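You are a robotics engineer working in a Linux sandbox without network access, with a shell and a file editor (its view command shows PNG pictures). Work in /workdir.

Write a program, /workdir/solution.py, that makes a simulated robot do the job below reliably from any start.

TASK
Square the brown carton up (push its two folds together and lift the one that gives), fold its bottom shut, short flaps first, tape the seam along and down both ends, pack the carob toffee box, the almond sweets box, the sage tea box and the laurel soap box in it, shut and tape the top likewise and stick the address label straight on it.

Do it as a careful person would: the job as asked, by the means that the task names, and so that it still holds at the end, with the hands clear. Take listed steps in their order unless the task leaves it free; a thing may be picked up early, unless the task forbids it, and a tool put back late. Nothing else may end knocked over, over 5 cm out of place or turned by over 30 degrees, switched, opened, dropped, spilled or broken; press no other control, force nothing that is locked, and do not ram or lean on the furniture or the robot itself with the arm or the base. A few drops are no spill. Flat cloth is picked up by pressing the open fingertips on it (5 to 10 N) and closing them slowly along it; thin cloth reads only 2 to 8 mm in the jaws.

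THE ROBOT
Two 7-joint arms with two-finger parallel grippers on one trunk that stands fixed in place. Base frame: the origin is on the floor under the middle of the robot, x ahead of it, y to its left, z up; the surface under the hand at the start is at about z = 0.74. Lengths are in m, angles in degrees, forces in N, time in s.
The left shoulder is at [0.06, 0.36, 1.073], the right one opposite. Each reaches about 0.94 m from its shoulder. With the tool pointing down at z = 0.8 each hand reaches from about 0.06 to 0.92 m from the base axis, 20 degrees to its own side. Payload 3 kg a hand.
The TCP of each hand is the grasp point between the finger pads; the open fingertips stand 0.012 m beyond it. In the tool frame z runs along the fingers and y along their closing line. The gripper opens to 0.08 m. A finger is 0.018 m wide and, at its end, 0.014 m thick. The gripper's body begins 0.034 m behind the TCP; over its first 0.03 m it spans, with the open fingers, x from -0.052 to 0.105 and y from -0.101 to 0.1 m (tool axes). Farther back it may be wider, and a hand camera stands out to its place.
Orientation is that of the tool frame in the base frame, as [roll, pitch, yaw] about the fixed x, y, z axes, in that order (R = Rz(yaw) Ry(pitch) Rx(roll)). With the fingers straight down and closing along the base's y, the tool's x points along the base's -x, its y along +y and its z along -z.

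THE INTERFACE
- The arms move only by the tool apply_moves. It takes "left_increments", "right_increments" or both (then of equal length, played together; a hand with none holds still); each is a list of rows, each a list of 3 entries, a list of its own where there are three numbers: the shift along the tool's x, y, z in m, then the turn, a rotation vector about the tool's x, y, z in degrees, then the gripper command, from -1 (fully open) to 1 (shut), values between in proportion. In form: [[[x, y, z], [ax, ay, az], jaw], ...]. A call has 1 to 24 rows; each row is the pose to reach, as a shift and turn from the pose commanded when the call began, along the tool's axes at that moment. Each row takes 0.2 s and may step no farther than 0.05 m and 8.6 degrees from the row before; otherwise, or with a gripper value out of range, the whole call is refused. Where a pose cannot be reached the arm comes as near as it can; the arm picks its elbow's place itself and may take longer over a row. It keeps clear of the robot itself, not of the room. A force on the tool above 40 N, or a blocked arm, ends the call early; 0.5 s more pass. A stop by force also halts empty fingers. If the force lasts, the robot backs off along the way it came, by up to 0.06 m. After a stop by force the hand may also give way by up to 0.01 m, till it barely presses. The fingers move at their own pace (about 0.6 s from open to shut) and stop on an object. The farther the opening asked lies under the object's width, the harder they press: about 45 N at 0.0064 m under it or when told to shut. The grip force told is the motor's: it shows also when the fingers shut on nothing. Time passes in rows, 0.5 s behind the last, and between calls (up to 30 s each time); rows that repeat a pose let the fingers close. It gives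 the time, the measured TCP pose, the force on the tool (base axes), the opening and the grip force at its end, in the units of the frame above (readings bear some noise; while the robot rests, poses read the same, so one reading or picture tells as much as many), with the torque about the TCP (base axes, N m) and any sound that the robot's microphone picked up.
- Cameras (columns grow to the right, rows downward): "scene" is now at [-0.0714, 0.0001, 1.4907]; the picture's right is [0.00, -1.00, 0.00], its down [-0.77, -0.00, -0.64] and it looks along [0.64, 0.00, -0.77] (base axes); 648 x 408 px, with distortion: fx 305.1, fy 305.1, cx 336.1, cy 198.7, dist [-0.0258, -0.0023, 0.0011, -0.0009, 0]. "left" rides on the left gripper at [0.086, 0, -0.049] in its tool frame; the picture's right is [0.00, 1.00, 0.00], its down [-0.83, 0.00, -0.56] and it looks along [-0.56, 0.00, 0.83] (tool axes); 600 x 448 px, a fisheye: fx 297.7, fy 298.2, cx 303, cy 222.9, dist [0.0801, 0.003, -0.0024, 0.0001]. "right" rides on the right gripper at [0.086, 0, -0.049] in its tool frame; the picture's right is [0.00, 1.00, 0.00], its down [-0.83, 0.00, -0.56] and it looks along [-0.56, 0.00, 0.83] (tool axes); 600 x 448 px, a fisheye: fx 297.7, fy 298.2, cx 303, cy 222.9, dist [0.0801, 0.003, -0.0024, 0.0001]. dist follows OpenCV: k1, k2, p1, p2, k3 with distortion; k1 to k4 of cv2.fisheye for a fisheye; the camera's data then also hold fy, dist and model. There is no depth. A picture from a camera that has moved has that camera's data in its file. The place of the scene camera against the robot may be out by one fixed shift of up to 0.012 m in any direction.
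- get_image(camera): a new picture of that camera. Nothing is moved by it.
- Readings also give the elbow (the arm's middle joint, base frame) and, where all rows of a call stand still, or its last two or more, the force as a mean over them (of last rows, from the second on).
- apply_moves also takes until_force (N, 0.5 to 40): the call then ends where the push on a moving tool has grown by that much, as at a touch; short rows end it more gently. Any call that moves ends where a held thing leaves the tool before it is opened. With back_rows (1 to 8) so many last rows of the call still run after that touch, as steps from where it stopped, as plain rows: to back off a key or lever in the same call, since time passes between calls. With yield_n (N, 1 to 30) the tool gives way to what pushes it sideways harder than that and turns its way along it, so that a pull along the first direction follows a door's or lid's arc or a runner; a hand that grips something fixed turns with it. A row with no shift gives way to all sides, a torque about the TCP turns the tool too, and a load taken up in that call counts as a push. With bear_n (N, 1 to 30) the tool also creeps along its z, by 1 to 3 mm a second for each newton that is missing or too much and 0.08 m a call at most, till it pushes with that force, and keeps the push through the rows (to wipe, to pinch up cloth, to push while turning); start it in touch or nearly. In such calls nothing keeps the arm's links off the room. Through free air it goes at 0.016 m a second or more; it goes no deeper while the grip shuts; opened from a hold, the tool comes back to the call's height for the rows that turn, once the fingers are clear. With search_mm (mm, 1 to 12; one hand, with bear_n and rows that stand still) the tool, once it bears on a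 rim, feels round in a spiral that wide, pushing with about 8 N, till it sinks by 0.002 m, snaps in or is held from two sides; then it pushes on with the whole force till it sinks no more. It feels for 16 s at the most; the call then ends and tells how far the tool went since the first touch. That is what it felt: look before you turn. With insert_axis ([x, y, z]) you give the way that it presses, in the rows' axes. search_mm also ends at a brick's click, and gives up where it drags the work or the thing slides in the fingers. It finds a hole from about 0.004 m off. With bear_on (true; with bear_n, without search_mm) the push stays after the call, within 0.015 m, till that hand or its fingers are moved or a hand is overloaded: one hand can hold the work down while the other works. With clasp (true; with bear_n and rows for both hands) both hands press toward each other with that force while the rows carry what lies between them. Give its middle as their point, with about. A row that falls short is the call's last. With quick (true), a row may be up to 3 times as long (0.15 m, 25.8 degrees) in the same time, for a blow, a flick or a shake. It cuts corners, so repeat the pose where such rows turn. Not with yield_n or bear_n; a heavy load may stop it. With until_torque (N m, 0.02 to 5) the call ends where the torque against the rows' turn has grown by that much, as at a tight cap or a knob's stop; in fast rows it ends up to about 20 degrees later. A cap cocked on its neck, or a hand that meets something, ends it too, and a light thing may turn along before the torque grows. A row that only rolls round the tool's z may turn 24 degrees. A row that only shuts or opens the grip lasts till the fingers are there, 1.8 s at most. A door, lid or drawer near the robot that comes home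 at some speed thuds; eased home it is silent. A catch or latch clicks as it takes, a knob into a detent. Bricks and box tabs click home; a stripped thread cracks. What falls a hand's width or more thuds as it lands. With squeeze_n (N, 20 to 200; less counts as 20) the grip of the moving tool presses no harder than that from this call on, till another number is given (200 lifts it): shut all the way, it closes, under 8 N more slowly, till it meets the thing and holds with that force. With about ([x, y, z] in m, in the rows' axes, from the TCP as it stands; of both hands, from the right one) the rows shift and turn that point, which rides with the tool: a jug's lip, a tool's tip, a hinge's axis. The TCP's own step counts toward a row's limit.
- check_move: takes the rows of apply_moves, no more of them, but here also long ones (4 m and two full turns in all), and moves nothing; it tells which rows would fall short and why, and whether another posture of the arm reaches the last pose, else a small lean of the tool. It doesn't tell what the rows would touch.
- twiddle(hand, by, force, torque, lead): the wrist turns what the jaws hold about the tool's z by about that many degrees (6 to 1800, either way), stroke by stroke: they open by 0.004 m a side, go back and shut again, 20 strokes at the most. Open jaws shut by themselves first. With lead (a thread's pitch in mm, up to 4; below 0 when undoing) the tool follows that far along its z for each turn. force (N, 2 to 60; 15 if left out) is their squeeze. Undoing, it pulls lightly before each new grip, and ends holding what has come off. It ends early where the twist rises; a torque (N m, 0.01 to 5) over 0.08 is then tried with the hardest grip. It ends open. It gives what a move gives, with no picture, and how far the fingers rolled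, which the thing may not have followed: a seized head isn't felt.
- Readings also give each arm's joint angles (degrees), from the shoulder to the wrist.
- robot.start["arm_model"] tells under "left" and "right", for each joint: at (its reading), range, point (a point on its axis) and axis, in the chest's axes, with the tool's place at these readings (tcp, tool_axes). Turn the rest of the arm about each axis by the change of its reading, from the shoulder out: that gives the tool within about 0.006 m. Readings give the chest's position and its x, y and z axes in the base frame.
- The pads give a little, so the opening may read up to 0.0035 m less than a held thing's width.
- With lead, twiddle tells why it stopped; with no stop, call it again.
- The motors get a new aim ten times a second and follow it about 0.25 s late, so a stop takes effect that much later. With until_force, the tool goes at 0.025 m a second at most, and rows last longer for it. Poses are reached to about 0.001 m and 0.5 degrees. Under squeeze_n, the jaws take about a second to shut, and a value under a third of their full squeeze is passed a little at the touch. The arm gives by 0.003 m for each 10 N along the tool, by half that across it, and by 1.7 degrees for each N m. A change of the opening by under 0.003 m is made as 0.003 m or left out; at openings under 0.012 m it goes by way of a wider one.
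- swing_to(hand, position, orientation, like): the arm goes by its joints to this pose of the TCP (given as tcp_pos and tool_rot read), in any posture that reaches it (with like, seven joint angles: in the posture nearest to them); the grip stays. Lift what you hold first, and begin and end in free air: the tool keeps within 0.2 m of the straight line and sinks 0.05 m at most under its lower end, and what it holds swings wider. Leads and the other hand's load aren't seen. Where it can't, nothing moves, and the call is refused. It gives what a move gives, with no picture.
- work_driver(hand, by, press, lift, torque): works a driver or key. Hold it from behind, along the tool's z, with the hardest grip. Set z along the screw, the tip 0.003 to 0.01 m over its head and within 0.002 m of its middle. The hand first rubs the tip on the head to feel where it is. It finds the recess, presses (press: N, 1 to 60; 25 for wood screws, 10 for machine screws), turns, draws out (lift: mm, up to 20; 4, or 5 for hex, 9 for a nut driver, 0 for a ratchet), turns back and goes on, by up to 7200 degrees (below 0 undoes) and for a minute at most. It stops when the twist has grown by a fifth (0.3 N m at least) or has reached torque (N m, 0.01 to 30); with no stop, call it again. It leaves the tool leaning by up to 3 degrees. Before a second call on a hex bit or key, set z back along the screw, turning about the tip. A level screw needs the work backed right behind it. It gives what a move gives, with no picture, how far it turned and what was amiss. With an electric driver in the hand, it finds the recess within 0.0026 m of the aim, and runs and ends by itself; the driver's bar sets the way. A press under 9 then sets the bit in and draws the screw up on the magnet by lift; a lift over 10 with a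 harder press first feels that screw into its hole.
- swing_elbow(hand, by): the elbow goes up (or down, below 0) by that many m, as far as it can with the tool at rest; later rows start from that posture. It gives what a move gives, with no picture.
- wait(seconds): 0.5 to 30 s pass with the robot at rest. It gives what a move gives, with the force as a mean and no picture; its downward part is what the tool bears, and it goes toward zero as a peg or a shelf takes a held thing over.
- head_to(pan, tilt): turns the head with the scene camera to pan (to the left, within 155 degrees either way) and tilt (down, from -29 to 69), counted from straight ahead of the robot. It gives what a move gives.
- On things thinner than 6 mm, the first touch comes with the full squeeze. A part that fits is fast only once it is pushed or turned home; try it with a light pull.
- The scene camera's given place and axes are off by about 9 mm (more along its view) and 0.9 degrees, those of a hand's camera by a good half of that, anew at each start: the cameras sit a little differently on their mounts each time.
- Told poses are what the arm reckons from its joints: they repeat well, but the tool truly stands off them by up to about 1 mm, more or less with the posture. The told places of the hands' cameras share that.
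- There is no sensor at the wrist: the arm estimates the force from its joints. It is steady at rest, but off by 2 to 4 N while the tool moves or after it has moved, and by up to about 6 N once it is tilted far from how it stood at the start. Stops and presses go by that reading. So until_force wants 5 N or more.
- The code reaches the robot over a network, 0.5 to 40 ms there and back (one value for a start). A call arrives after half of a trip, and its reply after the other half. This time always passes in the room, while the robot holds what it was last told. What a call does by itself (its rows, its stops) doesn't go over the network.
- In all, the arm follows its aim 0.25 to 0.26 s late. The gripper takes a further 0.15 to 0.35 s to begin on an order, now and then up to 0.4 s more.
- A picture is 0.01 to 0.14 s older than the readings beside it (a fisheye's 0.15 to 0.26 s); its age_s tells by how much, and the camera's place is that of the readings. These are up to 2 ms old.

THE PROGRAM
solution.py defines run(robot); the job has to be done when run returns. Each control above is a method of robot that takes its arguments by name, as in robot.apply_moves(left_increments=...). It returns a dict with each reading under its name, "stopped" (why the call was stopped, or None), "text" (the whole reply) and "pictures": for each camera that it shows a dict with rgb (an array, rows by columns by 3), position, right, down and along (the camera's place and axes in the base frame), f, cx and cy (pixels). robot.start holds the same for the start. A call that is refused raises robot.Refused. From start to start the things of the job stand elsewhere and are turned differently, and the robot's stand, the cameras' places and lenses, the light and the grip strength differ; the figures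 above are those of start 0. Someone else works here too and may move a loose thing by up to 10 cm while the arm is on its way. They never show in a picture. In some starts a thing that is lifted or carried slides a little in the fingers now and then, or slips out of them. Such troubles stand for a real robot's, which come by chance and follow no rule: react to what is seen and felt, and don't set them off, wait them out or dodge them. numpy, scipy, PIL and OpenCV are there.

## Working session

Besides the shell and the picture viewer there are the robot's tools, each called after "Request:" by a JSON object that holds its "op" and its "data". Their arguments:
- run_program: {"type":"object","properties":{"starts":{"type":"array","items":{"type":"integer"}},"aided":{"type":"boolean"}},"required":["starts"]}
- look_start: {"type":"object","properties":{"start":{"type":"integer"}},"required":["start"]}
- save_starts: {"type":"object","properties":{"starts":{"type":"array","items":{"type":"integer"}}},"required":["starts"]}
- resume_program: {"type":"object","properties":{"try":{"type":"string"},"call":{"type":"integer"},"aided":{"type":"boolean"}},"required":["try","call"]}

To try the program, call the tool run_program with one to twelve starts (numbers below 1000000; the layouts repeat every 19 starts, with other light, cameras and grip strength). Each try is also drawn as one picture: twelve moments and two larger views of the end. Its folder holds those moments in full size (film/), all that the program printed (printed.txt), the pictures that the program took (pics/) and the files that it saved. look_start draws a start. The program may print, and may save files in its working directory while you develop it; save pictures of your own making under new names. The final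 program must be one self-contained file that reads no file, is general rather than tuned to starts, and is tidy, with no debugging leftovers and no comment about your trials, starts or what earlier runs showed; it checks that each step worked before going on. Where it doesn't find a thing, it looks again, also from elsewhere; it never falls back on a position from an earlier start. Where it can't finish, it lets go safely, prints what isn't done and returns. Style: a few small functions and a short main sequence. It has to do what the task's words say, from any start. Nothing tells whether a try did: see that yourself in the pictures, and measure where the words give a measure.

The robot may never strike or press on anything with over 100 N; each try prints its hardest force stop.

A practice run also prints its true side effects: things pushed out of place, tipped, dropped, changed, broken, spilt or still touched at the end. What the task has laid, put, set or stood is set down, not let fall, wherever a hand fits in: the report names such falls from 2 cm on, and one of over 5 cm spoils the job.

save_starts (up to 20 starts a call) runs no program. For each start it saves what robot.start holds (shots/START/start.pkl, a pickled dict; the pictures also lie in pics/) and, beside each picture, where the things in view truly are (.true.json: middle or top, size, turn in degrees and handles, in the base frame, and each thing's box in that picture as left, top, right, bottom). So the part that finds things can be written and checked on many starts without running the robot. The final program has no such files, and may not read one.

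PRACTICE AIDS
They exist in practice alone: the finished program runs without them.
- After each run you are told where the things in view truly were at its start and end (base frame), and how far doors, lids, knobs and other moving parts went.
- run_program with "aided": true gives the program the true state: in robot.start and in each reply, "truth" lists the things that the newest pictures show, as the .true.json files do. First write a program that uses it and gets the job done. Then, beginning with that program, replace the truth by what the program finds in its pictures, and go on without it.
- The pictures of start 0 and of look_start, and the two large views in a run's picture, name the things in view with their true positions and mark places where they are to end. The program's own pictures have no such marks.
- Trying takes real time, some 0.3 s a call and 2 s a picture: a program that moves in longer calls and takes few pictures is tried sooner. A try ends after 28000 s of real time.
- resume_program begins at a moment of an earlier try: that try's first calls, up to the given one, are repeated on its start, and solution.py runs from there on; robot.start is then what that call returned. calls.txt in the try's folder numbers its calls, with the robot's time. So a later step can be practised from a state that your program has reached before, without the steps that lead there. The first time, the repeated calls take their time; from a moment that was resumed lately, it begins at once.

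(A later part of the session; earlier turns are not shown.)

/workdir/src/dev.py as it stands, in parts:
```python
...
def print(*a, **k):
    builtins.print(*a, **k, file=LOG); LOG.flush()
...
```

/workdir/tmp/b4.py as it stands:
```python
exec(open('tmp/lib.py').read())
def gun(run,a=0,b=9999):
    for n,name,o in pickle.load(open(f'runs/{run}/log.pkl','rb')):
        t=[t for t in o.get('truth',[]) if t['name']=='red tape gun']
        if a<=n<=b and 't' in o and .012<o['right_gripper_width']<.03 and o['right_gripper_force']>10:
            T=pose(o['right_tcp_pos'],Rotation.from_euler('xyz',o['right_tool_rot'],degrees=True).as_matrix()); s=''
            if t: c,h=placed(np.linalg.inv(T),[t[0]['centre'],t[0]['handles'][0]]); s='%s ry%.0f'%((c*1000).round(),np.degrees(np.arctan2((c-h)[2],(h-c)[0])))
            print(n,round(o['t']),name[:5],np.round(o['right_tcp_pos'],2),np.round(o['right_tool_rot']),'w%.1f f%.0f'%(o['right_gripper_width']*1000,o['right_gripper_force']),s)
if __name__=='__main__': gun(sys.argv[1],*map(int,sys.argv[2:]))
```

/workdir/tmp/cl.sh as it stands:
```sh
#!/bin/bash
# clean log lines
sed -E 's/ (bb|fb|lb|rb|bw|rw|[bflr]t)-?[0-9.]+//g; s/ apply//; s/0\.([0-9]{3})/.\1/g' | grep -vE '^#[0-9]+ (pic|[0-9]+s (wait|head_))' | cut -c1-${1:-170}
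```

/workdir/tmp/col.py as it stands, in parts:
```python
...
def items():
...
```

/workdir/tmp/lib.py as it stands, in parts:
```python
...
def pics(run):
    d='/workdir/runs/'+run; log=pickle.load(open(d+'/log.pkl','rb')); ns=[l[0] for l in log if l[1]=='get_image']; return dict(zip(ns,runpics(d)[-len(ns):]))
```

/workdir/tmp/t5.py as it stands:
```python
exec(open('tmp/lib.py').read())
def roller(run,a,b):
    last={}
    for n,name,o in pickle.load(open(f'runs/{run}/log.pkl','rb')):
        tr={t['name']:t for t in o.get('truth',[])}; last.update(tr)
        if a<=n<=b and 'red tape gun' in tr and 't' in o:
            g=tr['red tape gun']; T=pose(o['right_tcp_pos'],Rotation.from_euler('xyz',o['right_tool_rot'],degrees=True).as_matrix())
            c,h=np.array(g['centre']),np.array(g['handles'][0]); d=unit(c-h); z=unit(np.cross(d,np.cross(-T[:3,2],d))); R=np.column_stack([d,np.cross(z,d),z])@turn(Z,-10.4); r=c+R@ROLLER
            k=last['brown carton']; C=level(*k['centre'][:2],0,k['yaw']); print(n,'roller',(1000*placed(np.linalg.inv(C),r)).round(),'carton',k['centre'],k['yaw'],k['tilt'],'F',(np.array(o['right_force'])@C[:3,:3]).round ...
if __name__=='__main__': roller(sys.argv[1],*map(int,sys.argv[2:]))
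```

```bash
cd /workdir && sed -n 752,803p runs/081_start24/log.txt | tmp/cl.sh 170; grep bench runs/081_start24/log.txt; python3 tmp/t5.py 081_start24 570 600 | cut -c1-150
```

```text
  push 0.0 [-92 0 21] C [451 -162 839]
#552 866s R[.551 -.088 1.025] F[-3.3 -2.2 -4.6] w22 lw87.4
  push 1.1 [-92 0 19] C [451 -162 839]
#553 867s R[.551 -.088 1.025] F[-2.5 -2.7 -3.6] w22 lw87.4
  push 2.6 [-92 0 18] C [451 -162 839]
#554 868s R[.551 -.088 1.022] F[-2.4 -1.8 -1.9] w22 lw87.4
  push 3.8 [-92 0 16] C [451 -162 839]
#555 869s R[.550 -.088 1.020] F[-1.5 -1.5 -7.1] w22 lw87.4
  push -1.5 [-92 0 15] C [451 -162 839]
#556 869s R[.550 -.088 1.018] F[-0.4 -2.1 -8.5] w22 lw87.4
  push -2.8 [-92 0 13] C [451 -162 839]
#557 870s R[.551 -.088 1.017] F[-1.0 -2.3 -5.6] w22 lw87.4
  push 0.1 [-92 0 12] C [451 -162 839]
#558 871s R[.551 -.088 1.017] F[0.0 -2.1 -1.1] w22 lw87.4 heard: rip
  push 4.3 [-92 0 10] C [451 -162 839]
#559 872s R[.551 -.088 1.017] F[0.2 -2.0 2.3] w22 lw87.4
  push 7.5 [-92 0 9] C [451 -162 839]
#560 873s R[.534 -.101 1.017] F[-0.5 -0.9 7.2] w22 lw87.4 heard: rip
#561 877s L[.273 -.052 .897] F[0.6 1.1 1.3] w70 lw87.4
#562 881s R[.390 -.218 1.020] F[0.4 1.1 9.8] w22 lw87.4 heard: rip, snap
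#563 886s L[.468 -.087 .897] F[-0.2 2.8 1.4] w70 lw87.4
#564 887s L[.499 -.127 .857] F[0.1 1.8 3.1] w70 lw87.4
#565 888s L[.500 -.127 .849] F[-2.3 8.0 20.5] w70 lw87.4
#566 894s R[.286 -.302 .986] F[-1.8 -1.2 -8.3] w22 lw87.4
#567 896s R[.263 -.319 .942] F[-2.8 -1.4 -8.5] w22 lw87.4
#568 897s R[.264 -.319 .942] F[-1.4 -1.4 -8.4] w22 lw87.4
  push 0.0 [121 0 -12] C [451 -162 833]
#569 898s R[.266 -.318 .943] F[-1.1 -1.5 -7.4] w22 lw87.4
  push -0.0 [119 0 -12] C [451 -162 833]
#570 898s R[.267 -.316 .943] F[-2.6 -2.6 -7.1] w22 lw87.4
  push 0.5 [117 0 -12] C [451 -162 833]
#571 899s R[.269 -.315 .942] F[-1.6 -2.7 -8.2] w22 lw87.4
  push 0.8 [115 0 -12] C [451 -162 833]
#572 900s R[.270 -.314 .943] F[-2.7 -3.6 -8.8] w22 lw87.4
  push 2.6 [113 0 -12] C [451 -162 833]
#573 901s R[.270 -.313 .942] F[-6.4 -4.2 -8.5] w22 lw87.4
  push 4.9 [111 0 -12] C [451 -162 833]
#574 901s R[.272 -.312 .943] F[-8.2 -6.2 -7.6] w22 lw87.4
  push 6.6 [109 0 -12] C [451 -162 833]
#575 904s R[.273 -.311 .917] F[-7.5 -6.0 -6.2] w22 lw87.4
  push 8.7 [108 0 -37] C [452 -161 833]
#576 905s R[.275 -.310 .917] F[-9.6 -6.1 -6.2] w22 lw87.4
  push 9.7 [106 0 -37] C [452 -161 833]
#577 905s R[.276 -.308 .918] F[-7.5 -5.3 -7.7] w23 lw87.4
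  push 10.9 [104 0 -37] C [452 -161 833]
#578 906s R[.278 -.307 .917] F[-7.9 -5.7 -7.7] w23 lw87.4
  push 12.5 [102 0 -37] C [452 -161 833]
#579 910s R[.306 -.284 .936] F[-5.6 -4.8 -8.3] w23 lw87.4
#580 913s R[.322 -.272 1.103] F[-1.3 -2.5 -8.8] w23 lw87.4
#581 915s L[.506 -.121 .967] F[0.2 2.0 1.0] w70 lw87.4
  FAILED the tape does not go down the end run:1871 insist:1428 tape:1692 lay:1672 ['3.43 r0l0'] [0.97, 0.9, 0.58, 0.96]
the tape does not go down the end
  bench (0.460,-0.160,-143) lean 56 of 56 8s
570 roller [-112. -109.  821.] carton [0.4, -0.086, 0.787] 32.0 90 F [-3.6 -0.8 -7.1] L [-2.4, 8.4, 21.3] 
571 roller [-110. -110.  819.] carton [0.4, -0.086, 0.787] 32.0 90 F [-2.8 -1.4 -8.2] L [-2.2, 7.9, 20.8] 
572 roller [-111. -108.  818.] carton [0.4, -0.086, 0.787] 32.0 90 F [-4.2 -1.6 -8.8] L [-2.2, 8.0, 20.7] 
573 roller [-110. -109.  817.] carton [0.4, -0.086, 0.787] 32.0 90 F [-7.7 -0.2 -8.5] L [-2.1, 7.8, 20.5] 
574 roller [-111. -108.  815.] carton [0.4, -0.086, 0.787] 32.0 90 F [-10.2  -0.9  -7.6] L [-2.1, 8.2, 20.7] 
575 roller [-109. -108.  790.] carton [0.4, -0.086, 0.787] 32.0 90 F [-9.5 -1.1 -6.2] L [-1.8, 7.7, 20.3] 
576 roller [-111. -108.  787.] carton [0.4, -0.086, 0.787] 32.0 90 F [-11.4  -0.1  -6.2] L [-2.2, 8.1, 20.9] 
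577 roller [-110. -107.  786.] carton [0.4, -0.086, 0.787] 32.0 90 F [-9.2 -0.5 -7.7] L [-1.8, 7.9, 20.5] 
578 roller [-110. -109.  782.] carton [0.4, -0.086, 0.787] 32.0 90 F [-9.7 -0.6 -7.7] L [-1.8, 8.0, 20.3] 
579 roller [-113. -108.  778.] carton [0.4, -0.086, 0.787] 32.0 90 F [-7.3 -1.1 -8.3] L [-2.1, 8.1, 21.0] 
580 roller [-149. -112.  929.] carton [0.4, -0.086, 0.787] 32.0 90 F [-2.4 -1.4 -8.8] L [-1.8, 7.4, 20.6] 
581 roller [-146. -113.  929.] carton [0.4, -0.086, 0.787] 32.0 90 F [-2.7 -0.8 -8.9] L [0.2, 2.0, 1.0] 
582 roller [-146. -113.  929.] carton [0.4, -0.086, 0.787] 32.0 90 F [-2.  -0.  -8.4] L [-0.2, 1.4, 0.6] 
583 roller [-146. -113.  929.] carton [0.4, -0.086, 0.787] 32.0 90 F [-2.2 -0.1 -8.4] L [-0.1, 1.8, 0.7] 
584 roller [-146. -113.  929.] carton [0.4, -0.086, 0.787] 32.0 90 F [-2.1  0.  -8.4] L [0.0, 1.9, 0.7] 
585 roller [ -73. -512.  963.] carton [0.4, -0.086, 0.787] 32.0 90 F [-0.3  1.6 -6.2] L [-0.9, 2.4, 1.3] 
586 roller [ -74. -513.  962.] carton [0.4, -0.086, 0.787] 32.0 90 F [-0.5  1.5 -6.2] L [-1.0, 2.4, 1.3] 
587 roller [ -71. -512.  806.] carton [0.4, -0.086, 0.787] 32.0 90 F [-0.6  0.  -4.1] L [-0.4, 2.0, 1.4] 
588 roller [ -71. -513.  771.] carton [0.4, -0.086, 0.787] 32.0 90 F [-1.6  1.  -0.7] L [0.4, 2.3, 0.7] 
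589 roller [ -71. -513.  770.] carton [0.4, -0.086, 0.787] 32.0 90 F [-0.2 -1.1  0. ] L [0.4, 2.5, 1.1] 
590 roller [ -71. -513.  770.] carton [0.4, -0.086, 0.787] 32.0 90 F [-1.4  0.4  0.4] L [0.7, 2.3, 1.0] 
591 roller [ -71. -513.  770.] carton [0.4, -0.086, 0.787] 32.0 90 F [-1.7 -0.2 -1.1] L [0.5, 2.5, 0.4] 
592 roller [ -71. -513.  770.] carton [0.4, -0.086, 0.787] 32.0 90 F [-1.   1.4 -0.6] L [0.4, 3.2, 0.8] 
594 roller [ -71. -513.  770.] carton [0.4, -0.086, 0.787] 32.0 90 F [ 0.4 -1.1 -0.6] L [1.6, 1.0, 1.3] 
595 roller [ -71. -513.  770.] carton [0.4, -0.086, 0.787] 32.0 90 F [0.1 0.8 0.2] L [0.7, 2.5, 2.3] 
596 roller [ -71. -513.  770.] carton [0.4, -0.086, 0.787] 32.0 90 F [-0.8  1.4 -0.5] L [0.0, 2.1, 1.5] 
597 roller [ -71. -513.  770.] carton [0.4, -0.086, 0.787] 32.0 90 F [-0.7  1.5 -0.5] L [0.1, 2.2, 1.4] 
599 roller [ -71. -513.  770.] carton [0.4, -0.086, 0.787] 32.0 90 F [-0.3 -0.1 -0.9] L [0.0, 1.9, 1.2] 
600 roller [ -71. -513.  770.] carton [0.4, -0.086, 0.787] 32.0 90 F [-0.2  1.4 -0.4] L [-0.1, 1.6, 1.3] 
```

```bash
cd /workdir && sed -n 706,752p runs/081_start24/log.txt | grep -v push | tmp/cl.sh 170; python3 tmp/t5.py 081_start24 526 570 | cut -c1-150 | awk 'NR%3==1 || /rip|snap/ || NR>33'
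```

```text
#528 846s R[.592 -.054 .955] F[-2.8 -1.8 -7.9] w22 lw87.5
#529 847s R[.585 -.060 .955] F[-2.2 -1.7 -7.8] w22 lw87.5
#530 847s R[.583 -.062 .955] F[-2.9 -1.6 -7.4] w22 lw87.5
#531 848s R[.582 -.063 .955] F[-1.8 -1.4 -7.8] w22 lw87.5
#532 849s R[.580 -.064 .955] F[-1.2 -1.4 -8.9] w22 lw87.5
#533 850s R[.579 -.065 .955] F[-1.9 -2.7 -9.2] w22 lw87.5
#534 850s R[.577 -.067 .955] F[-2.7 -0.6 -7.3] w22 lw87.5
#535 851s R[.576 -.068 .955] F[-1.9 -2.5 -7.9] w22 lw87.5
#536 852s R[.574 -.069 .955] F[-2.2 -2.0 -7.2] w22 lw87.5
#537 852s R[.572 -.070 .955] F[-1.7 -2.8 -6.9] w22 lw87.5
#538 853s R[.572 -.071 .955] F[0.5 -0.6 -8.3] w22 lw87.5
#539 854s R[.571 -.072 .955] F[0.8 0.4 -7.8] w22 lw87.5
#540 855s R[.569 -.074 .956] F[0.9 0.9 -8.1] w22 lw87.5 heard: rip
#541 855s R[.568 -.075 .956] F[1.9 2.5 -7.7] w22 lw87.4
#542 856s R[.567 -.076 .956] F[1.7 2.6 -8.6] w22 lw87.4
#543 858s R[.567 -.076 .975] F[2.5 1.0 -8.1] w22 lw87.4 heard: snap, rip
#544 859s R[.567 -.076 .992] F[2.5 0.7 -8.7] w22 lw87.4 heard: rip
#545 860s R[.567 -.076 .995] F[2.9 -0.1 -10.3] w22 lw87.4
#546 861s R[.566 -.076 .999] F[2.9 0.2 -8.8] w22 lw87.4
#547 862s R[.566 -.076 1.004] F[3.0 1.2 -7.4] w22 lw87.4
#548 863s R[.565 -.076 1.008] F[-0.2 -0.2 -4.6] w22 lw87.4
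#549 864s R[.552 -.087 1.021] F[5.4 2.5 -8.6] w23 lw87.4
#550 865s R[.553 -.088 1.024] F[3.9 1.8 -5.3] w23 lw87.4
#551 866s R[.550 -.088 1.026] F[-2.3 -2.2 -5.4] w22 lw87.4
526 roller [152. -80. 929.] carton [0.4, -0.084, 0.787] 32.0 90 F [-2.9 -0.2 -7.8] L [-0.1, 0.8, 5.5] 
529 roller [135. -74. 787.] carton [0.401, -0.085, 0.789] 32.0 91 F [-2.8 -0.3 -7.8] L [-4.5, 8.1, 28.2] 
532 roller [130. -76. 786.] carton [0.401, -0.085, 0.789] 32.0 91 F [-1.8 -0.6 -8.9] L [-4.6, 8.0, 28.3] 
535 roller [123. -76. 787.] carton [0.401, -0.085, 0.789] 32.0 91 F [-2.9 -1.1 -7.9] L [-4.7, 7.6, 28.2] 
538 roller [120. -77. 786.] carton [0.401, -0.085, 0.789] 32.0 91 F [ 0.1 -0.8 -8.3] L [-4.8, 7.8, 28.2] 
540 roller [122. -79. 786.] carton [0.401, -0.085, 0.789] 32.0 91 F [ 1.2  0.3 -8.1] L [-4.7, 7.3, 28.1] rip
541 roller [120. -77. 785.] carton [0.401, -0.085, 0.789] 32.0 91 F [ 2.9  1.1 -7.7] L [-5.1, 7.2, 28.4] 
543 roller [121. -79. 805.] carton [0.4, -0.085, 0.789] 32.0 91 F [ 2.7 -0.5 -8.1] L [-4.8, 6.7, 27.9] snap, rip
544 roller [121. -79. 821.] carton [0.4, -0.085, 0.789] 32.0 91 F [ 2.5 -0.7 -8.7] L [-4.7, 7.1, 28.1] rip
547 roller [121. -79. 834.] carton [0.4, -0.085, 0.789] 32.0 90 F [ 3.2 -0.6 -7.4] L [-5.3, 7.9, 27.7] 
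550 roller [115. -85. 852.] carton [0.4, -0.086, 0.788] 32.0 90 F [ 4.3 -0.5 -5.3] L [-6.0, 8.5, 25.9] 
553 roller [ 95. -85. 853.] carton [0.4, -0.086, 0.787] 32.0 90 F [-3.6 -1.  -3.6] L [-6.6, 9.2, 25.3] 
556 roller [ 95. -88. 847.] carton [0.4, -0.086, 0.787] 32.0 90 F [-1.5 -1.6 -8.5] L [-4.8, 8.1, 21.6] 
558 roller [ 96. -86. 846.] carton [0.4, -0.086, 0.787] 32.0 90 F [-1.1 -1.8 -1.1] L [-4.7, 7.8, 21.6] rip
559 roller [ 95. -87. 846.] carton [0.4, -0.086, 0.787] 32.0 90 F [-0.9 -1.8  2.3] L [-4.6, 7.9, 21.4] 
560 roller [ 73. -87. 846.] carton [0.4, -0.086, 0.787] 32.0 90 F [-0.9 -0.5  7.2] L [-4.3, 7.6, 21.2] rip
561 roller [ 73. -88. 845.] carton [0.4, -0.086, 0.787] 32.0 90 F [-1.3 -1.5  9.1] L [0.6, 1.1, 1.3] 
562 roller [ -78. -104.  846.] carton [0.4, -0.086, 0.787] 32.0 90 F [0.9 0.7 9.8] L [0.5, 1.5, 2.1] rip, snap
563 roller [ -78. -104.  846.] carton [0.4, -0.086, 0.787] 32.0 90 F [-0.1  0.3 11.3] L [-0.2, 2.8, 1.4] 
564 roller [ -79. -106.  847.] carton [0.4, -0.086, 0.787] 32.0 90 F [-1.4 -0.2 12.4] L [0.1, 1.8, 3.1] 
565 roller [ -79. -106.  847.] carton [0.4, -0.086, 0.787] 32.0 90 F [-1.  -1.3 11.5] L [-2.3, 8.0, 20.5] 
566 roller [-106. -109.  848.] carton [0.4, -0.086, 0.787] 32.0 90 F [-2.2 -0.1 -8.3] L [-2.3, 8.4, 20.8] 
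567 roller [-117. -110.  819.] carton [0.4, -0.086, 0.787] 32.0 90 F [-3.1  0.3 -8.5] L [-2.2, 7.9, 20.5] 
568 roller [-116. -111.  820.] carton [0.4, -0.086, 0.787] 32.0 90 F [-1.9 -0.4 -8.4] L [-2.3, 8.1, 20.7] 
569 roller [-113. -112.  821.] carton [0.4, -0.086, 0.787] 32.0 90 F [-1.7 -0.7 -7.4] L [-2.3, 7.9, 20.7] 
570 roller [-112. -109.  821.] carton [0.4, -0.086, 0.787] 32.0 90 F [-3.6 -0.8 -7.1] L [-2.4, 8.4, 21.3] 
```

```bash
cd /workdir && grep -nE "^STEP|  look|  grip" runs/081_start24/log.txt | sed -n '/STEP 9/,/STEP 15/p' | cut -c1-150; for d in runs/08[01]*; do echo $d $(grep -A12 -E "^STEP (7|14) " $d/log.txt > /dev/null; awk '/^STEP (7|14) /{f=1} f&&/  look/{print $(NF>0?0:0); f=0}' $d/log.txt | sed -E 's/.*(\[[0-9 -]+\]) (sh[0-9.]+) (err\[[^]]*\] yaw[-0-9.]+).*/\2 \3;/'); done
```

```text
469:STEP 9 turn_over call 338 t 526.6
480:  look bottom (0.465,-0.150,-141) [ 88  90  90 105  90] sh0.91 err[-2 2] yaw-0.3 tilt90 bb90 fb90 lb90 lw88 rb90 1s
492:  look end (0.486,-0.131,-143) [] sh0.52 err[-2 5] yaw89.3 tilt93 bb90 fb90 lb90 lw88 rb90 1s
506:  look end (0.487,-0.130,-143) [] sh0.79 err[-2 5] yaw89.1 tilt93 bb90 fb90 lb90 lw88 rb90 0s
519:  look top (0.461,-0.158,-143) [93  1  2 -1  2] sh0.45 err[4 0] yaw-0.3 tilt90 bb90 fb90 lb90 lw88 rb90 1s
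520:STEP 10 splay call 379 t 592.2
528:  look top (0.460,-0.158,-143) [93  5  2  2 -1] sh0.94 err[3 1] yaw-0.4 tilt90 bb90 fb90 lb90 lw88 rb90 1s
535:  look top (0.459,-0.157,-142) [ 93 -46   2 -45   0] sh0.57 err[4 1] yaw0.2 tilt90 bb90 bt-46 fb90 ft-46 lb90 lw88 rb90 1s
536:STEP 11 pack call 391 t 604.8
558:  look top (0.460,-0.160,-142) [ 92 -45  -4 -44   0] sh0.83 err[2 -2] yaw-0.4 tilt90 bb90 bt-46 fb90 ft-46 lb90 lw88 rb90 1s
582:  look top (0.459,-0.160,-141) [ 91 -46  -2 -45   0] sh0.80 err[3 -2] yaw-0.8 tilt90 bb90 bt-46 fb90 ft-46 lb90 lw88 rb90 1s
606:  look top (0.457,-0.159,-141) [ 92 -46  -3 -46  -2] sh0.88 err[1 1] yaw-0.6 tilt90 bb90 bt-46 fb90 ft-46 lb90 lw88 rb90 1s
630:  look top (0.456,-0.158,-140) [ 90 -45   0 -47  -1] sh0.83 err[-1 1] yaw-1.6 tilt90 bb90 bt-46 fb90 ft-46 lb90 lw88 rb90 1s
637:STEP 12 fold_short_flaps call 474 t 747.5
645:  look top (0.458,-0.158,-143) [ 94 -42   6 -43  -3] sh0.86 err[4 -0] yaw0.7 tilt90 bb90 bt-46 fb90 ft-46 lb90 lw88 rb90 1s
654:  look top (0.458,-0.157,-143) [ 94 -41  55 -42  46] sh0.81 err[5 0] yaw1.0 tilt90 bb90 bt-46 fb90 ft-46 lb90 lt45 lw88 rb90 rt45 1s
655:STEP 13 fold_long_flaps call 488 t 766.2
663:  look top (0.457,-0.156,-142) [ 93 -45  52 -46  46] sh0.97 err[4 2] yaw0.1 tilt90 bb90 bt-46 fb90 ft-46 lb90 lt45 lw88 rb90 rt45 1s
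674:  look top (0.456,-0.158,-142) [93 41 86 48 90] sh0.58 err[5 1] yaw-0.1 tilt90 bb90 bt47 fb90 ft39 lb90 lt88 lw88 rb90 rt89 1s
675:STEP 14 tape call 504 t 799.1
692:  grip [-23 17 9] ry7 true [-26 17 8] ry7
700:  grip [-23 17 8] ry6 true [-27 17 8] ry7
703:  look top (0.455,-0.158,-141) [92 38 86 46 90] sh0.96 err[3 1] yaw-0.8 tilt90 bb90 bt47 fb90 ft39 lb90 lt88 lw88 rb90 rt89 0s
835:  grip [-23 17 9] ry7 true [-27 17 8] ry7
861:  grip [-23 17 9] ry7 true [-27 17 7] ry6
871:  grip [-23 17 9] ry6 true [-26 17 8] ry7
874:  look top (0.445,-0.148,-147) [92 92 86 35 90] sh1.00 err[4 0] yaw-0.7 tilt90 bb90 bt90 fb90 ft90 lb90 lt90 lw87 rb90 rt90 0s
884:  grip [-23 17 9] ry6 true [-26 17 7] ry6
887:  look top (0.446,-0.150,-149) [93 94 86 34 90] sh0.70 err[6 -2] yaw0.7 tilt90 bb90 bt90 fb90 ft90 lb90 lt90 lw87 rb90 rt90 0s
988:  look top (0.444,-0.150,-148) [ 93  90  94 101  90] sh0.93 err[3 -1] yaw-0.1 tilt90 bb90 bt90 fb90 ft90 lb90 lt90 lw87 rb90 rt90 1s
989:STEP 15 return_gun call 701 t 1100.8
runs/080_start1 sh0.95 err[-1 1] yaw1.0; sh0.95 err[5 1] yaw0.9;
runs/080_start11 sh0.90 err[-3 3] yaw-0.3; sh0.80 err[3 2] yaw-0.6;
runs/080_start12 sh0.98 err[-1 3] yaw-0.7; sh0.97 err[5 2] yaw0.0;
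runs/080_start14
runs/080_start15 sh0.98 err[0 3] yaw0.3; sh0.98 err[3 2] yaw0.2;
runs/080_start16 sh0.97 err[-0 1] yaw0.8; sh1.00 err[5 1] yaw0.7;
runs/080_start17 sh0.95 err[-1 1] yaw0.5;
runs/080_start18 sh0.99 err[-3 2] yaw0.3; sh0.94 err[3 2] yaw-0.3;
runs/080_start3
runs/080_start6 sh0.91 err[-5 1] yaw0.5; sh0.87 err[3 0] yaw0.4;
runs/080_start8
runs/080_start9 sh0.97 err[-2 1] yaw0.1; sh0.97 err[4 1] yaw-0.5;
runs/081_start14 sh0.99 err[-2 1] yaw0.8; sh0.98 err[3 0] yaw0.5;
runs/081_start19 sh0.99 err[-2 2] yaw0.4; sh0.97 err[5 1] yaw0.4;
runs/081_start21 sh0.95 err[-3 1] yaw-0.3; sh0.95 err[3 1] yaw-0.1;
runs/081_start23 sh0.93 err[-1 2] yaw0.1; sh0.91 err[4 1] yaw-0.4;
runs/081_start24 sh0.87 err[-3 1] yaw-0.2; sh0.96 err[3 1] yaw-0.8;
runs/081_start26 sh1.00 err[-2 1] yaw0.5; sh0.99 err[4 1] yaw0.7;
runs/081_start29 sh0.95 err[-1 3] yaw-0.0; sh0.86 err[4 1] yaw-0.3;
runs/081_start3 sh0.94 err[-1 3] yaw-0.1; sh0.93 err[4 2] yaw-0.3;
runs/081_start31 sh1.00 err[-1 2] yaw0.2; sh0.99 err[4 1] yaw0.2;
runs/081_start32 sh0.96 err[-3 3] yaw-0.2; sh0.92 err[3 2] yaw-0.6;
runs/081_start36 sh0.93 err[-1 2] yaw-0.1; sh0.92 err[5 1] yaw-0.6;
runs/081_start8 sh0.97 err[-4 4] yaw-0.5; sh0.93 err[2 3] yaw-0.7;
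```

```bash
cd /workdir && sed -n 692,708p runs/081_start24/log.txt | cut -c1-190; cat > tmp/c1.py <<'EOF'
exec(open('tmp/lib.py').read())
run,a,b=sys.argv[1],int(sys.argv[2]),int(sys.argv[3])
for n,name,o in pickle.load(open(f'runs/{run}/log.pkl','rb')):
    if a<=n<=b:
        print(n,*['%s %s y%s t%s;'%(t['name'][:14],t['centre'],t.get('yaw'),t.get('tilt')) for t in o.get('truth',[]) if t['name']=='brown carton' or t['name'].endswith(' box') or t['name'] in sys.argv[4:]])
EOF
python3 tmp/c1.py 081_start24 520 530 'label feeder' | cut -c1-250; ls runs/081_start24/film; python3 - <<'EOF'
exec(open('/workdir/tmp/lib.py').read())
P=pics('081_start24'); print({k:v[-14:] for k,v in P.items() if 515<k<530 or 600<k<625})
EOF
```

```text
  grip [-23 17 9] ry7 true [-26 17 8] ry7
#518 827s apply R[0.478 -0.434 1.202] F[-0.6 -2.1 -5.7] w22 bt47.1 bw92.5 ft39.2 lt88.4 lw87.5 rt88.6
#519 832s apply R[0.579 -0.096 1.202] F[-3.1 -3.6 -7.5] w22 bt47.1 bw92.5 ft39.2 lt88.4 lw87.5 rt88.6
#520 835s apply R[0.599 -0.053 1.099] F[-2.2 -1.7 -7.1] w22 bt47.1 bw92.5 ft39.2 lt88.4 lw87.5 rt88.6
#521 837s apply L[0.403 -0.202 0.967] F[0.6 2.7 0.5] w11 bt47.1 bw92.5 ft39.2 lt88.4 lw87.5 rt88.6
#522 838s wait L[0.404 -0.202 0.967] F[0.7 2.5 0.7] w11 R[0.599 -0.053 1.099] F[-2.6 -1.2 -9.0] w22 bt47.1 bw92.5 ft39.2 lt88.4 lw87.5 rt88.6
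  ready 0 / 1 3.37 r1l0 1s
#523 pic right bt47.1 bw92.5 ft39.2 lb89.8 lt88.4 lw87.5 rt88.6 rw87.5
  grip [-23 17 8] ry6 true [-27 17 8] ry7
#524 pic left bb90.1 bt47.1 bw92.5 ft39.2 lb89.8 lt88.4 lw87.5 rb89.8 rt88.6 rw87.5
#525 pic scene bb90.1 bt47.1 bw92.5 ft39.2 lb89.8 lt88.4 lw87.5 rb89.8 rt88.6 rw87.5
  look top (0.455,-0.158,-141) [92 38 86 46 90] sh0.96 err[3 1] yaw-0.8 tilt90 bb90 bt47 fb90 ft39 lb90 lt88 lw88 rb90 rt89 0s
#526 841s apply L[0.403 -0.205 0.869] F[-0.1 0.8 5.5] w70 bb90.1 bt52.5 bw92.5 ft75.2 lb89.8 lt89.3 lw87.5 rb89.8 rt88.7 rw87.5
#527 843s apply L[0.402 -0.205 0.854] F[-5.1 8.5 29.6] w70 bb90.1 bt77.2 bw92.5 ft88.8 lb89.8 lt89.7 lw87.5 rb89.8 rt89.6 rw87.5
#528 846s apply R[0.592 -0.054 0.955] F[-2.8 -1.8 -7.9] w22 bb90.1 bt78.5 bw92.5 ft89.4 lb89.7 lt89.7 lw87.5 rb89.8 rt89.6 rw87.5
#529 847s apply R[0.585 -0.060 0.955] F[-2.2 -1.7 -7.8] w22 bb90.1 bt78.6 bw92.5 ft89.5 lb89.7 lt89.7 lw87.5 rb89.8 rt89.6 rw87.5
  push 0.0 [-130 0 -44] C [455 -158 833]
520 brown carton [0.405, -0.101, 0.787] y38.0 t90; label feeder [0.619, 0.074, 0.777] y-79.0 t0;
521 brown carton [0.405, -0.101, 0.787] y38.0 t90; label feeder [0.619, 0.074, 0.777] y-79.0 t0;
522 brown carton [0.405, -0.101, 0.787] y38.0 t90; label feeder [0.619, 0.074, 0.777] y-79.0 t0;
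523 brown carton [0.405, -0.101, 0.787] y38.0 t90; almond sweets  [0.423, -0.188, 0.797] y38.0 t0; label feeder [0.619, 0.074, 0.777] y-79.0 t0;
524 brown carton [0.405, -0.101, 0.787] y38.0 t90; almond sweets  [0.423, -0.188, 0.797] y38.0 t0; laurel soap bo [0.488, -0.131, 0.802] y-141.0 t0; label feeder [0.619, 0.074, 0.777] y-79.0 t0;
525 brown carton [0.405, -0.101, 0.787] y38.0 t90; almond sweets  [0.423, -0.188, 0.797] y38.0 t0; laurel soap bo [0.488, -0.131, 0.802] y-141.0 t0;
526 brown carton [0.4, -0.084, 0.787] y32.0 t90; almond sweets  [0.409, -0.173, 0.797] y32.0 t0; laurel soap bo [0.48, -0.124, 0.802] y-148.0 t0; label feeder [0.619, 0.074, 0.777] y-79.0 t0;
527 brown carton [0.401, -0.085, 0.789] y32.0 t91; almond sweets  [0.41, -0.174, 0.798] y32.0 t1; laurel soap bo [0.48, -0.124, 0.803] y-148.0 t1; label feeder [0.619, 0.074, 0.777] y-79.0 t0;
528 brown carton [0.401, -0.085, 0.789] y32.0 t91; almond sweets  [0.41, -0.174, 0.798] y32.0 t1; laurel soap bo [0.48, -0.124, 0.803] y-148.0 t1; label feeder [0.619, 0.074, 0.777] y-79.0 t0;
529 brown carton [0.401, -0.085, 0.789] y32.0 t91; almond sweets  [0.41, -0.174, 0.798] y32.0 t1; laurel soap bo [0.48, -0.124, 0.803] y-148.0 t1; label feeder [0.619, 0.074, 0.777] y-79.0 t0;
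530 brown carton [0.401, -0.085, 0.789] y32.0 t91; almond sweets  [0.41, -0.174, 0.798] y32.0 t1; laurel soap bo [0.48, -0.124, 0.803] y-148.0 t1; label feeder [0.619, 0.074, 0.777] y-79.0 t0;
00_0s.png
01_75s.png
02_162s.png
03_315s.png
04_416s.png
05_538s.png
06_637s.png
07_757s.png
08_885s.png
09_1023s.png
10_1160s.png
11_1203s.png
{517: '/551_right.png', 523: '/557_right.png', 524: 's/558_left.png', 525: '/559_scene.png', 606: '/642_right.png', 613: '/649_scene.png', 616: '/652_right.png', 624: '/660_right.png'}
```

```bash
cd /workdir && cat tmp/t8.py; python3 tmp/t8.py 2>&1 | tail -50 | cut -c1-200
```

```text
exec(open('tmp/lib.py').read())
for run in sorted(glob.glob('runs/0[6-9]*')):
    if not os.path.exists(run+'/log.pkl'): continue
    st={}
    log=[l for l in pickle.load(open(run+'/log.pkl','rb')) if 't' in l[2]]
    for i,(n,name,o) in enumerate(log):
        for h in HANDS:
            p=np.array(o[h+'_tcp_pos']); w=o[h+'_gripper_width']; held=w>.015 and o[h+'_gripper_force']>10
            if 'held thing' in str(o.get('stopped')) and h in o['stopped'] and h in st:
                s=st[h]; before={t['name']:t for t in log[i-1][2].get('truth',[])}
                after={}
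                for l in log[i:i+14]:
                    after.update({t['name']:t for t in l[2].get('truth',[]) if t['name'] not in after})
                nm=min((k for k in s['tr'] if 'box' in k or 'gun' in k),key=lambda k:np.linalg.norm(np.array(s['tr'][k]['centre'])-s['p0']),default=None)
                a=after.get(nm)
                print(run[5:],n,h[0],nm and nm[:8],'t+%.1f..%.1f'%(s['t']-s['t0'],o['t']-s['t0']),'path %.2f..%.2f'%(s['d'],s['d']+np.linalg.norm(p-s['p'])),'from',s['p'].round(2),'to',p.round(2),'lands',a and (np.round(a['centre'],3),round(a['yaw']),a['tilt']))
            if held:
                if h not in st: st[h]=dict(t0=o['t'],d=0,p=p,p0=p,tr={t['name']:t for l in log[max(0,i-6):i+1] for t in l[2].get('truth',[])})
                s=st[h]; s['d']+=np.linalg.norm(p-s['p']); s['p']=p; s['t']=o['t']
            else: st.pop(h,None)
060_start10 277 r red tape t+49.5..51.6 path 1.56..1.61 from [ 0.3  -0.33  1.03] to [ 0.3  -0.33  0.98] lands (array([ 0.256, -0.214,  0.788]), -4, 49)
064_start3 369 r red tape t+111.4..112.7 path 2.66..2.73 from [ 0.41 -0.57  0.97] to [ 0.41 -0.57  0.9 ] lands (array([ 0.435, -0.593,  0.77 ]), 11, 1)
064_start8 59 l carob to t+1.5..3.0 path 0.04..0.13 from [0.36 0.06 0.81] to [0.36 0.06 0.9 ] lands (array([0.36 , 0.062, 0.756]), -75, 0)
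064_start8 288 r red tape t+1.5..3.9 path 0.04..0.23 from [ 0.49 -0.55  0.81] to [ 0.49 -0.55  1.  ] lands (array([ 0.456, -0.583,  0.769]), 57, 180)
067_start10 95 l carob to t+1.6..3.4 path 0.04..0.18 from [0.5  0.07 0.81] to [0.5  0.07 0.95] lands (array([0.502, 0.068, 0.756]), -11, 0)
067_start10 121 l carob to t+7.2..9.1 path 0.53..0.68 from [0.46 0.4  0.97] to [0.46 0.4  0.82] lands (array([0.461, 0.401, 0.756]), 0, 0)
075_start18 311 r red tape t+65.6..67.8 path 1.39..1.51 from [ 0.57 -0.39  1.21] to [ 0.54 -0.51  1.21] lands (array([ 0.349, -0.363,  0.812]), -2, 86)
075_start3 552 r red tape t+24.5..29.2 path 1.09..1.30 from [ 0.51 -0.05  1.11] to [ 0.48 -0.24  1.21] lands (array([ 0.609, -0.314,  0.873]), 120, 46)
075_start9 80 l sage tea t+7.8..9.1 path 0.53..0.60 from [0.56 0.44 0.97] to [0.56 0.44 0.9 ] lands (array([0.559, 0.438, 0.76 ]), 179, 0)
076_start17 253 r red tape t+124.6..126.2 path 2.35..2.41 from [ 0.49 -0.66  0.97] to [ 0.5  -0.65  0.91] lands (array([ 0.518, -0.66 ,  0.769]), 16, 0)
079_start18 84 r red tape t+109.8..112.5 path 2.40..2.53 from [ 0.53 -0.59  0.97] to [ 0.53 -0.59  0.84] lands (array([ 0.556, -0.641,  0.769]), 17, 0)
080_start11 423 r carob to t+3.5..5.2 path 0.20..0.35 from [0.28 0.22 0.97] to [0.33 0.08 0.97] lands (array([0.313, 0.124, 0.756]), -171, 0)
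080_start11 500 r sage tea t+3.2..8.1 path 0.19..0.64 from [0.52 0.22 0.97] to [ 0.43 -0.23  0.97] lands (array([ 0.421, -0.23 ,  0.799]), -142, 0)
080_start11 533 r laurel s t+1.0..2.7 path 0.00..0.12 from [0.41 0.17 0.88] to [0.41 0.17 1.  ] lands (array([0.413, 0.178, 0.755]), -92, 0)
080_start11 605 r red tape t+1.5..3.1 path 0.04..0.10 from [ 0.42 -0.54  0.81] to [ 0.42 -0.54  0.87] lands (array([ 0.464, -0.555,  0.769]), 4, 0)
080_start17 325 r red tape t+94.5..98.4 path 1.83..2.01 from [ 0.31 -0.39  1.18] to [ 0.39 -0.51  1.08] lands (array([ 0.33 , -0.256,  0.783]), -13, 169)
080_start18 77 l sage tea t+1.5..2.8 path 0.04..0.14 from [ 0.57 -0.04  0.82] to [ 0.57 -0.04  0.92] lands (array([ 0.567, -0.043,  0.76 ]), -150, 0)
080_start3 80 l carob to t+3.4..6.8 path 0.20..0.62 from [ 0.28 -0.03  0.97] to [0.48 0.34 0.97] lands (array([0.492, 0.359, 0.756]), -2, 0)
080_start6 466 r laurel s t+1.5..3.5 path 0.04..0.20 from [0.6  0.1  0.81] to [0.6  0.1  0.97] lands (array([0.598, 0.079, 0.755]), -8, 0)
080_start9 59 l carob to t+1.5..3.0 path 0.04..0.15 from [0.37 0.1  0.81] to [0.37 0.1  0.92] lands (array([0.375, 0.104, 0.756]), 130, 0)
081_start19 451 l laurel s t+3.4..5.7 path 0.20..0.39 from [0.5  0.21 0.97] to [0.5  0.01 0.97] lands (array([0.489, 0.048, 0.755]), 152, 0)
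081_start19 476 r laurel s t+1.5..3.4 path 0.04..0.20 from [0.52 0.06 0.81] to [0.52 0.06 0.97] lands (array([0.514, 0.061, 0.755]), 150, 0)
081_start19 498 l laurel s t+0.0..1.6 path 0.00..0.04 from [0.51 0.06 0.77] to [0.52 0.06 0.81] lands (array([0.515, 0.062, 0.755]), 152, 0)
081_start24 607 r red tape t+4.2..5.6 path 0.20..0.20 from [ 0.45 -0.55  0.97] to [ 0.45 -0.55  0.97] lands (array([ 0.484, -0.62 ,  0.769]), 71, 0)
081_start26 79 l laurel s t+1.5..2.8 path 0.04..0.13 from [0.47 0.   0.81] to [0.47 0.   0.9 ] lands (array([0.468, 0.002, 0.755]), -48, 0)
081_start3 438 l carob to t+3.4..4.9 path 0.20..0.27 from [0.48 0.34 0.97] to [0.47 0.26 0.97] lands (array([0.478, 0.301, 0.756]), -9, 0)
081_start36 270 r red tape t+0.0..1.7 path 0.00..0.04 from [ 0.5  -0.65  0.77] to [ 0.5  -0.65  0.81] lands (array([ 0.523, -0.639,  0.769]), 18, 0)
```

```bash
cd /workdir && grep -E "^#(31[5-9]|32[0-6]) " runs/080_start17/log.txt | tmp/cl.sh 150; python3 tmp/b4.py 080_start17 305 326 | tail -12; python3 - <<'EOF'
exec(open('/workdir/tmp/lib.py').read())
for n,name,o in pickle.load(open('/workdir/runs/080_start17/log.pkl','rb')):
    if 318<=n<=326 and 't' in o: print(n,name,o['right_joint angles'],o['right_tool_rot'],o['right_gripper_force'],o['right_torque'],o.get('heard'))
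EOF
```

```text
#315 525s R[.246 -.447 .983] F[-3.4 0.2 -4.2] w22 lw87.4
#316 526s R[.247 -.446 .983] F[-4.1 -0.4 -3.6] w22 lw87.4 heard: rip
#317 526s R[.248 -.445 .982] F[-3.9 -0.2 -3.6] w22 lw87.4
#318 529s R[.251 -.443 .958] F[-3.3 -0.5 -4.1] w23 lw87.4 heard: rip
#319 533s R[.295 -.403 1.009] F[0.0 1.9 -4.0] w23 lw87.4
#320 537s R[.309 -.392 1.176] F[-0.2 1.6 -4.2] w23 lw87.4 heard: snap
#321 539s L[.487 -.233 1.042] F[1.1 0.4 0.7] w70 lw87.4
#325 544s R[.395 -.512 1.081] F[-0.7 1.3 -1.8] w0 lw87.6 heard: thud stopped in row 12 (right hand): the held thing left the tool; the commanded pose 
#326 545s L[.487 -.233 1.042] F[-0.2 0.8 -1.5] w70 lw87.6
311 522 apply [ 0.24 -0.45  0.98] [  92.  -20. -145.] w21.8 f22 [-26.  17.   6.] ry4
312 523 apply [ 0.24 -0.45  0.98] [  92.  -20. -145.] w21.8 f22 [-26.  17.   6.] ry4
313 524 apply [ 0.24 -0.45  0.98] [  92.  -20. -145.] w21.8 f22 [-26.  17.   6.] ry4
314 524 apply [ 0.25 -0.45  0.98] [  92.  -20. -145.] w21.8 f22 [-26.  17.   6.] ry5
315 525 apply [ 0.25 -0.45  0.98] [  92.  -20. -145.] w21.8 f22 [-26.  18.   6.] ry4
316 526 apply [ 0.25 -0.45  0.98] [  92.  -20. -145.] w22.2 f22 [-27.  17.   6.] ry4
317 526 apply [ 0.25 -0.44  0.98] [  92.  -21. -145.] w22.2 f22 [-27.  16.   5.] ry4
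318 529 apply [ 0.25 -0.44  0.96] [  92.  -21. -145.] w22.6 f22 [-27.  16.   6.] ry4
319 533 apply [ 0.29 -0.4   1.01] [  96.  -50. -147.] w22.6 f22 [-27.  16.   6.] ry4
320 537 apply [ 0.31 -0.39  1.18] [ 104.  -69. -154.] w22.6 f22 [-27.  15.   6.] ry4
321 539 apply [ 0.31 -0.39  1.18] [ 105.  -69. -154.] w22.6 f22 [-28.  14.   6.] ry4
322 540 wait [ 0.31 -0.39  1.18] [ 105.  -69. -154.] w22.6 f22 [-28.  14.   6.] ry4
318 apply_moves [75.3, -28.7, -118.4, 141.7, 6.3, 108.7, -42.0] [92.0, -20.6, -144.6] 22.1 [-0.44, 0.43, 0.26] rip
319 apply_moves [82.3, -15.1, -114.5, 139.8, 19.1, 113.9, -16.6] [96.2, -49.6, -146.7] 22.2 [-0.24, 0.09, 0.21] None
320 apply_moves [80.8, 20.2, -116.4, 127.1, 28.3, 148.3, -13.0] [104.4, -69.1, -154.1] 22.2 [-0.15, 0.12, 0.06] snap
321 apply_moves [80.9, 20.2, -116.5, 127.1, 28.2, 148.2, -13.1] [104.6, -69.1, -154.2] 21.9 [-0.11, 0.18, 0.08] None
322 wait [80.9, 20.2, -116.4, 127.1, 28.2, 148.2, -13.1] [104.6, -69.1, -154.2] 22.1 [-0.13, 0.17, 0.05] None
325 apply_moves [78.0, 8.5, -110.2, 120.0, 12.7, 108.1, -29.2] [150.8, -35.8, -177.9] 17.4 [-0.07, -0.03, 0.09] thud
326 apply_moves [78.1, 8.7, -110.3, 120.0, 12.8, 108.1, -29.3] [150.9, -35.8, -178.1] 17.9 [-0.07, -0.02, 0.08] None
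```

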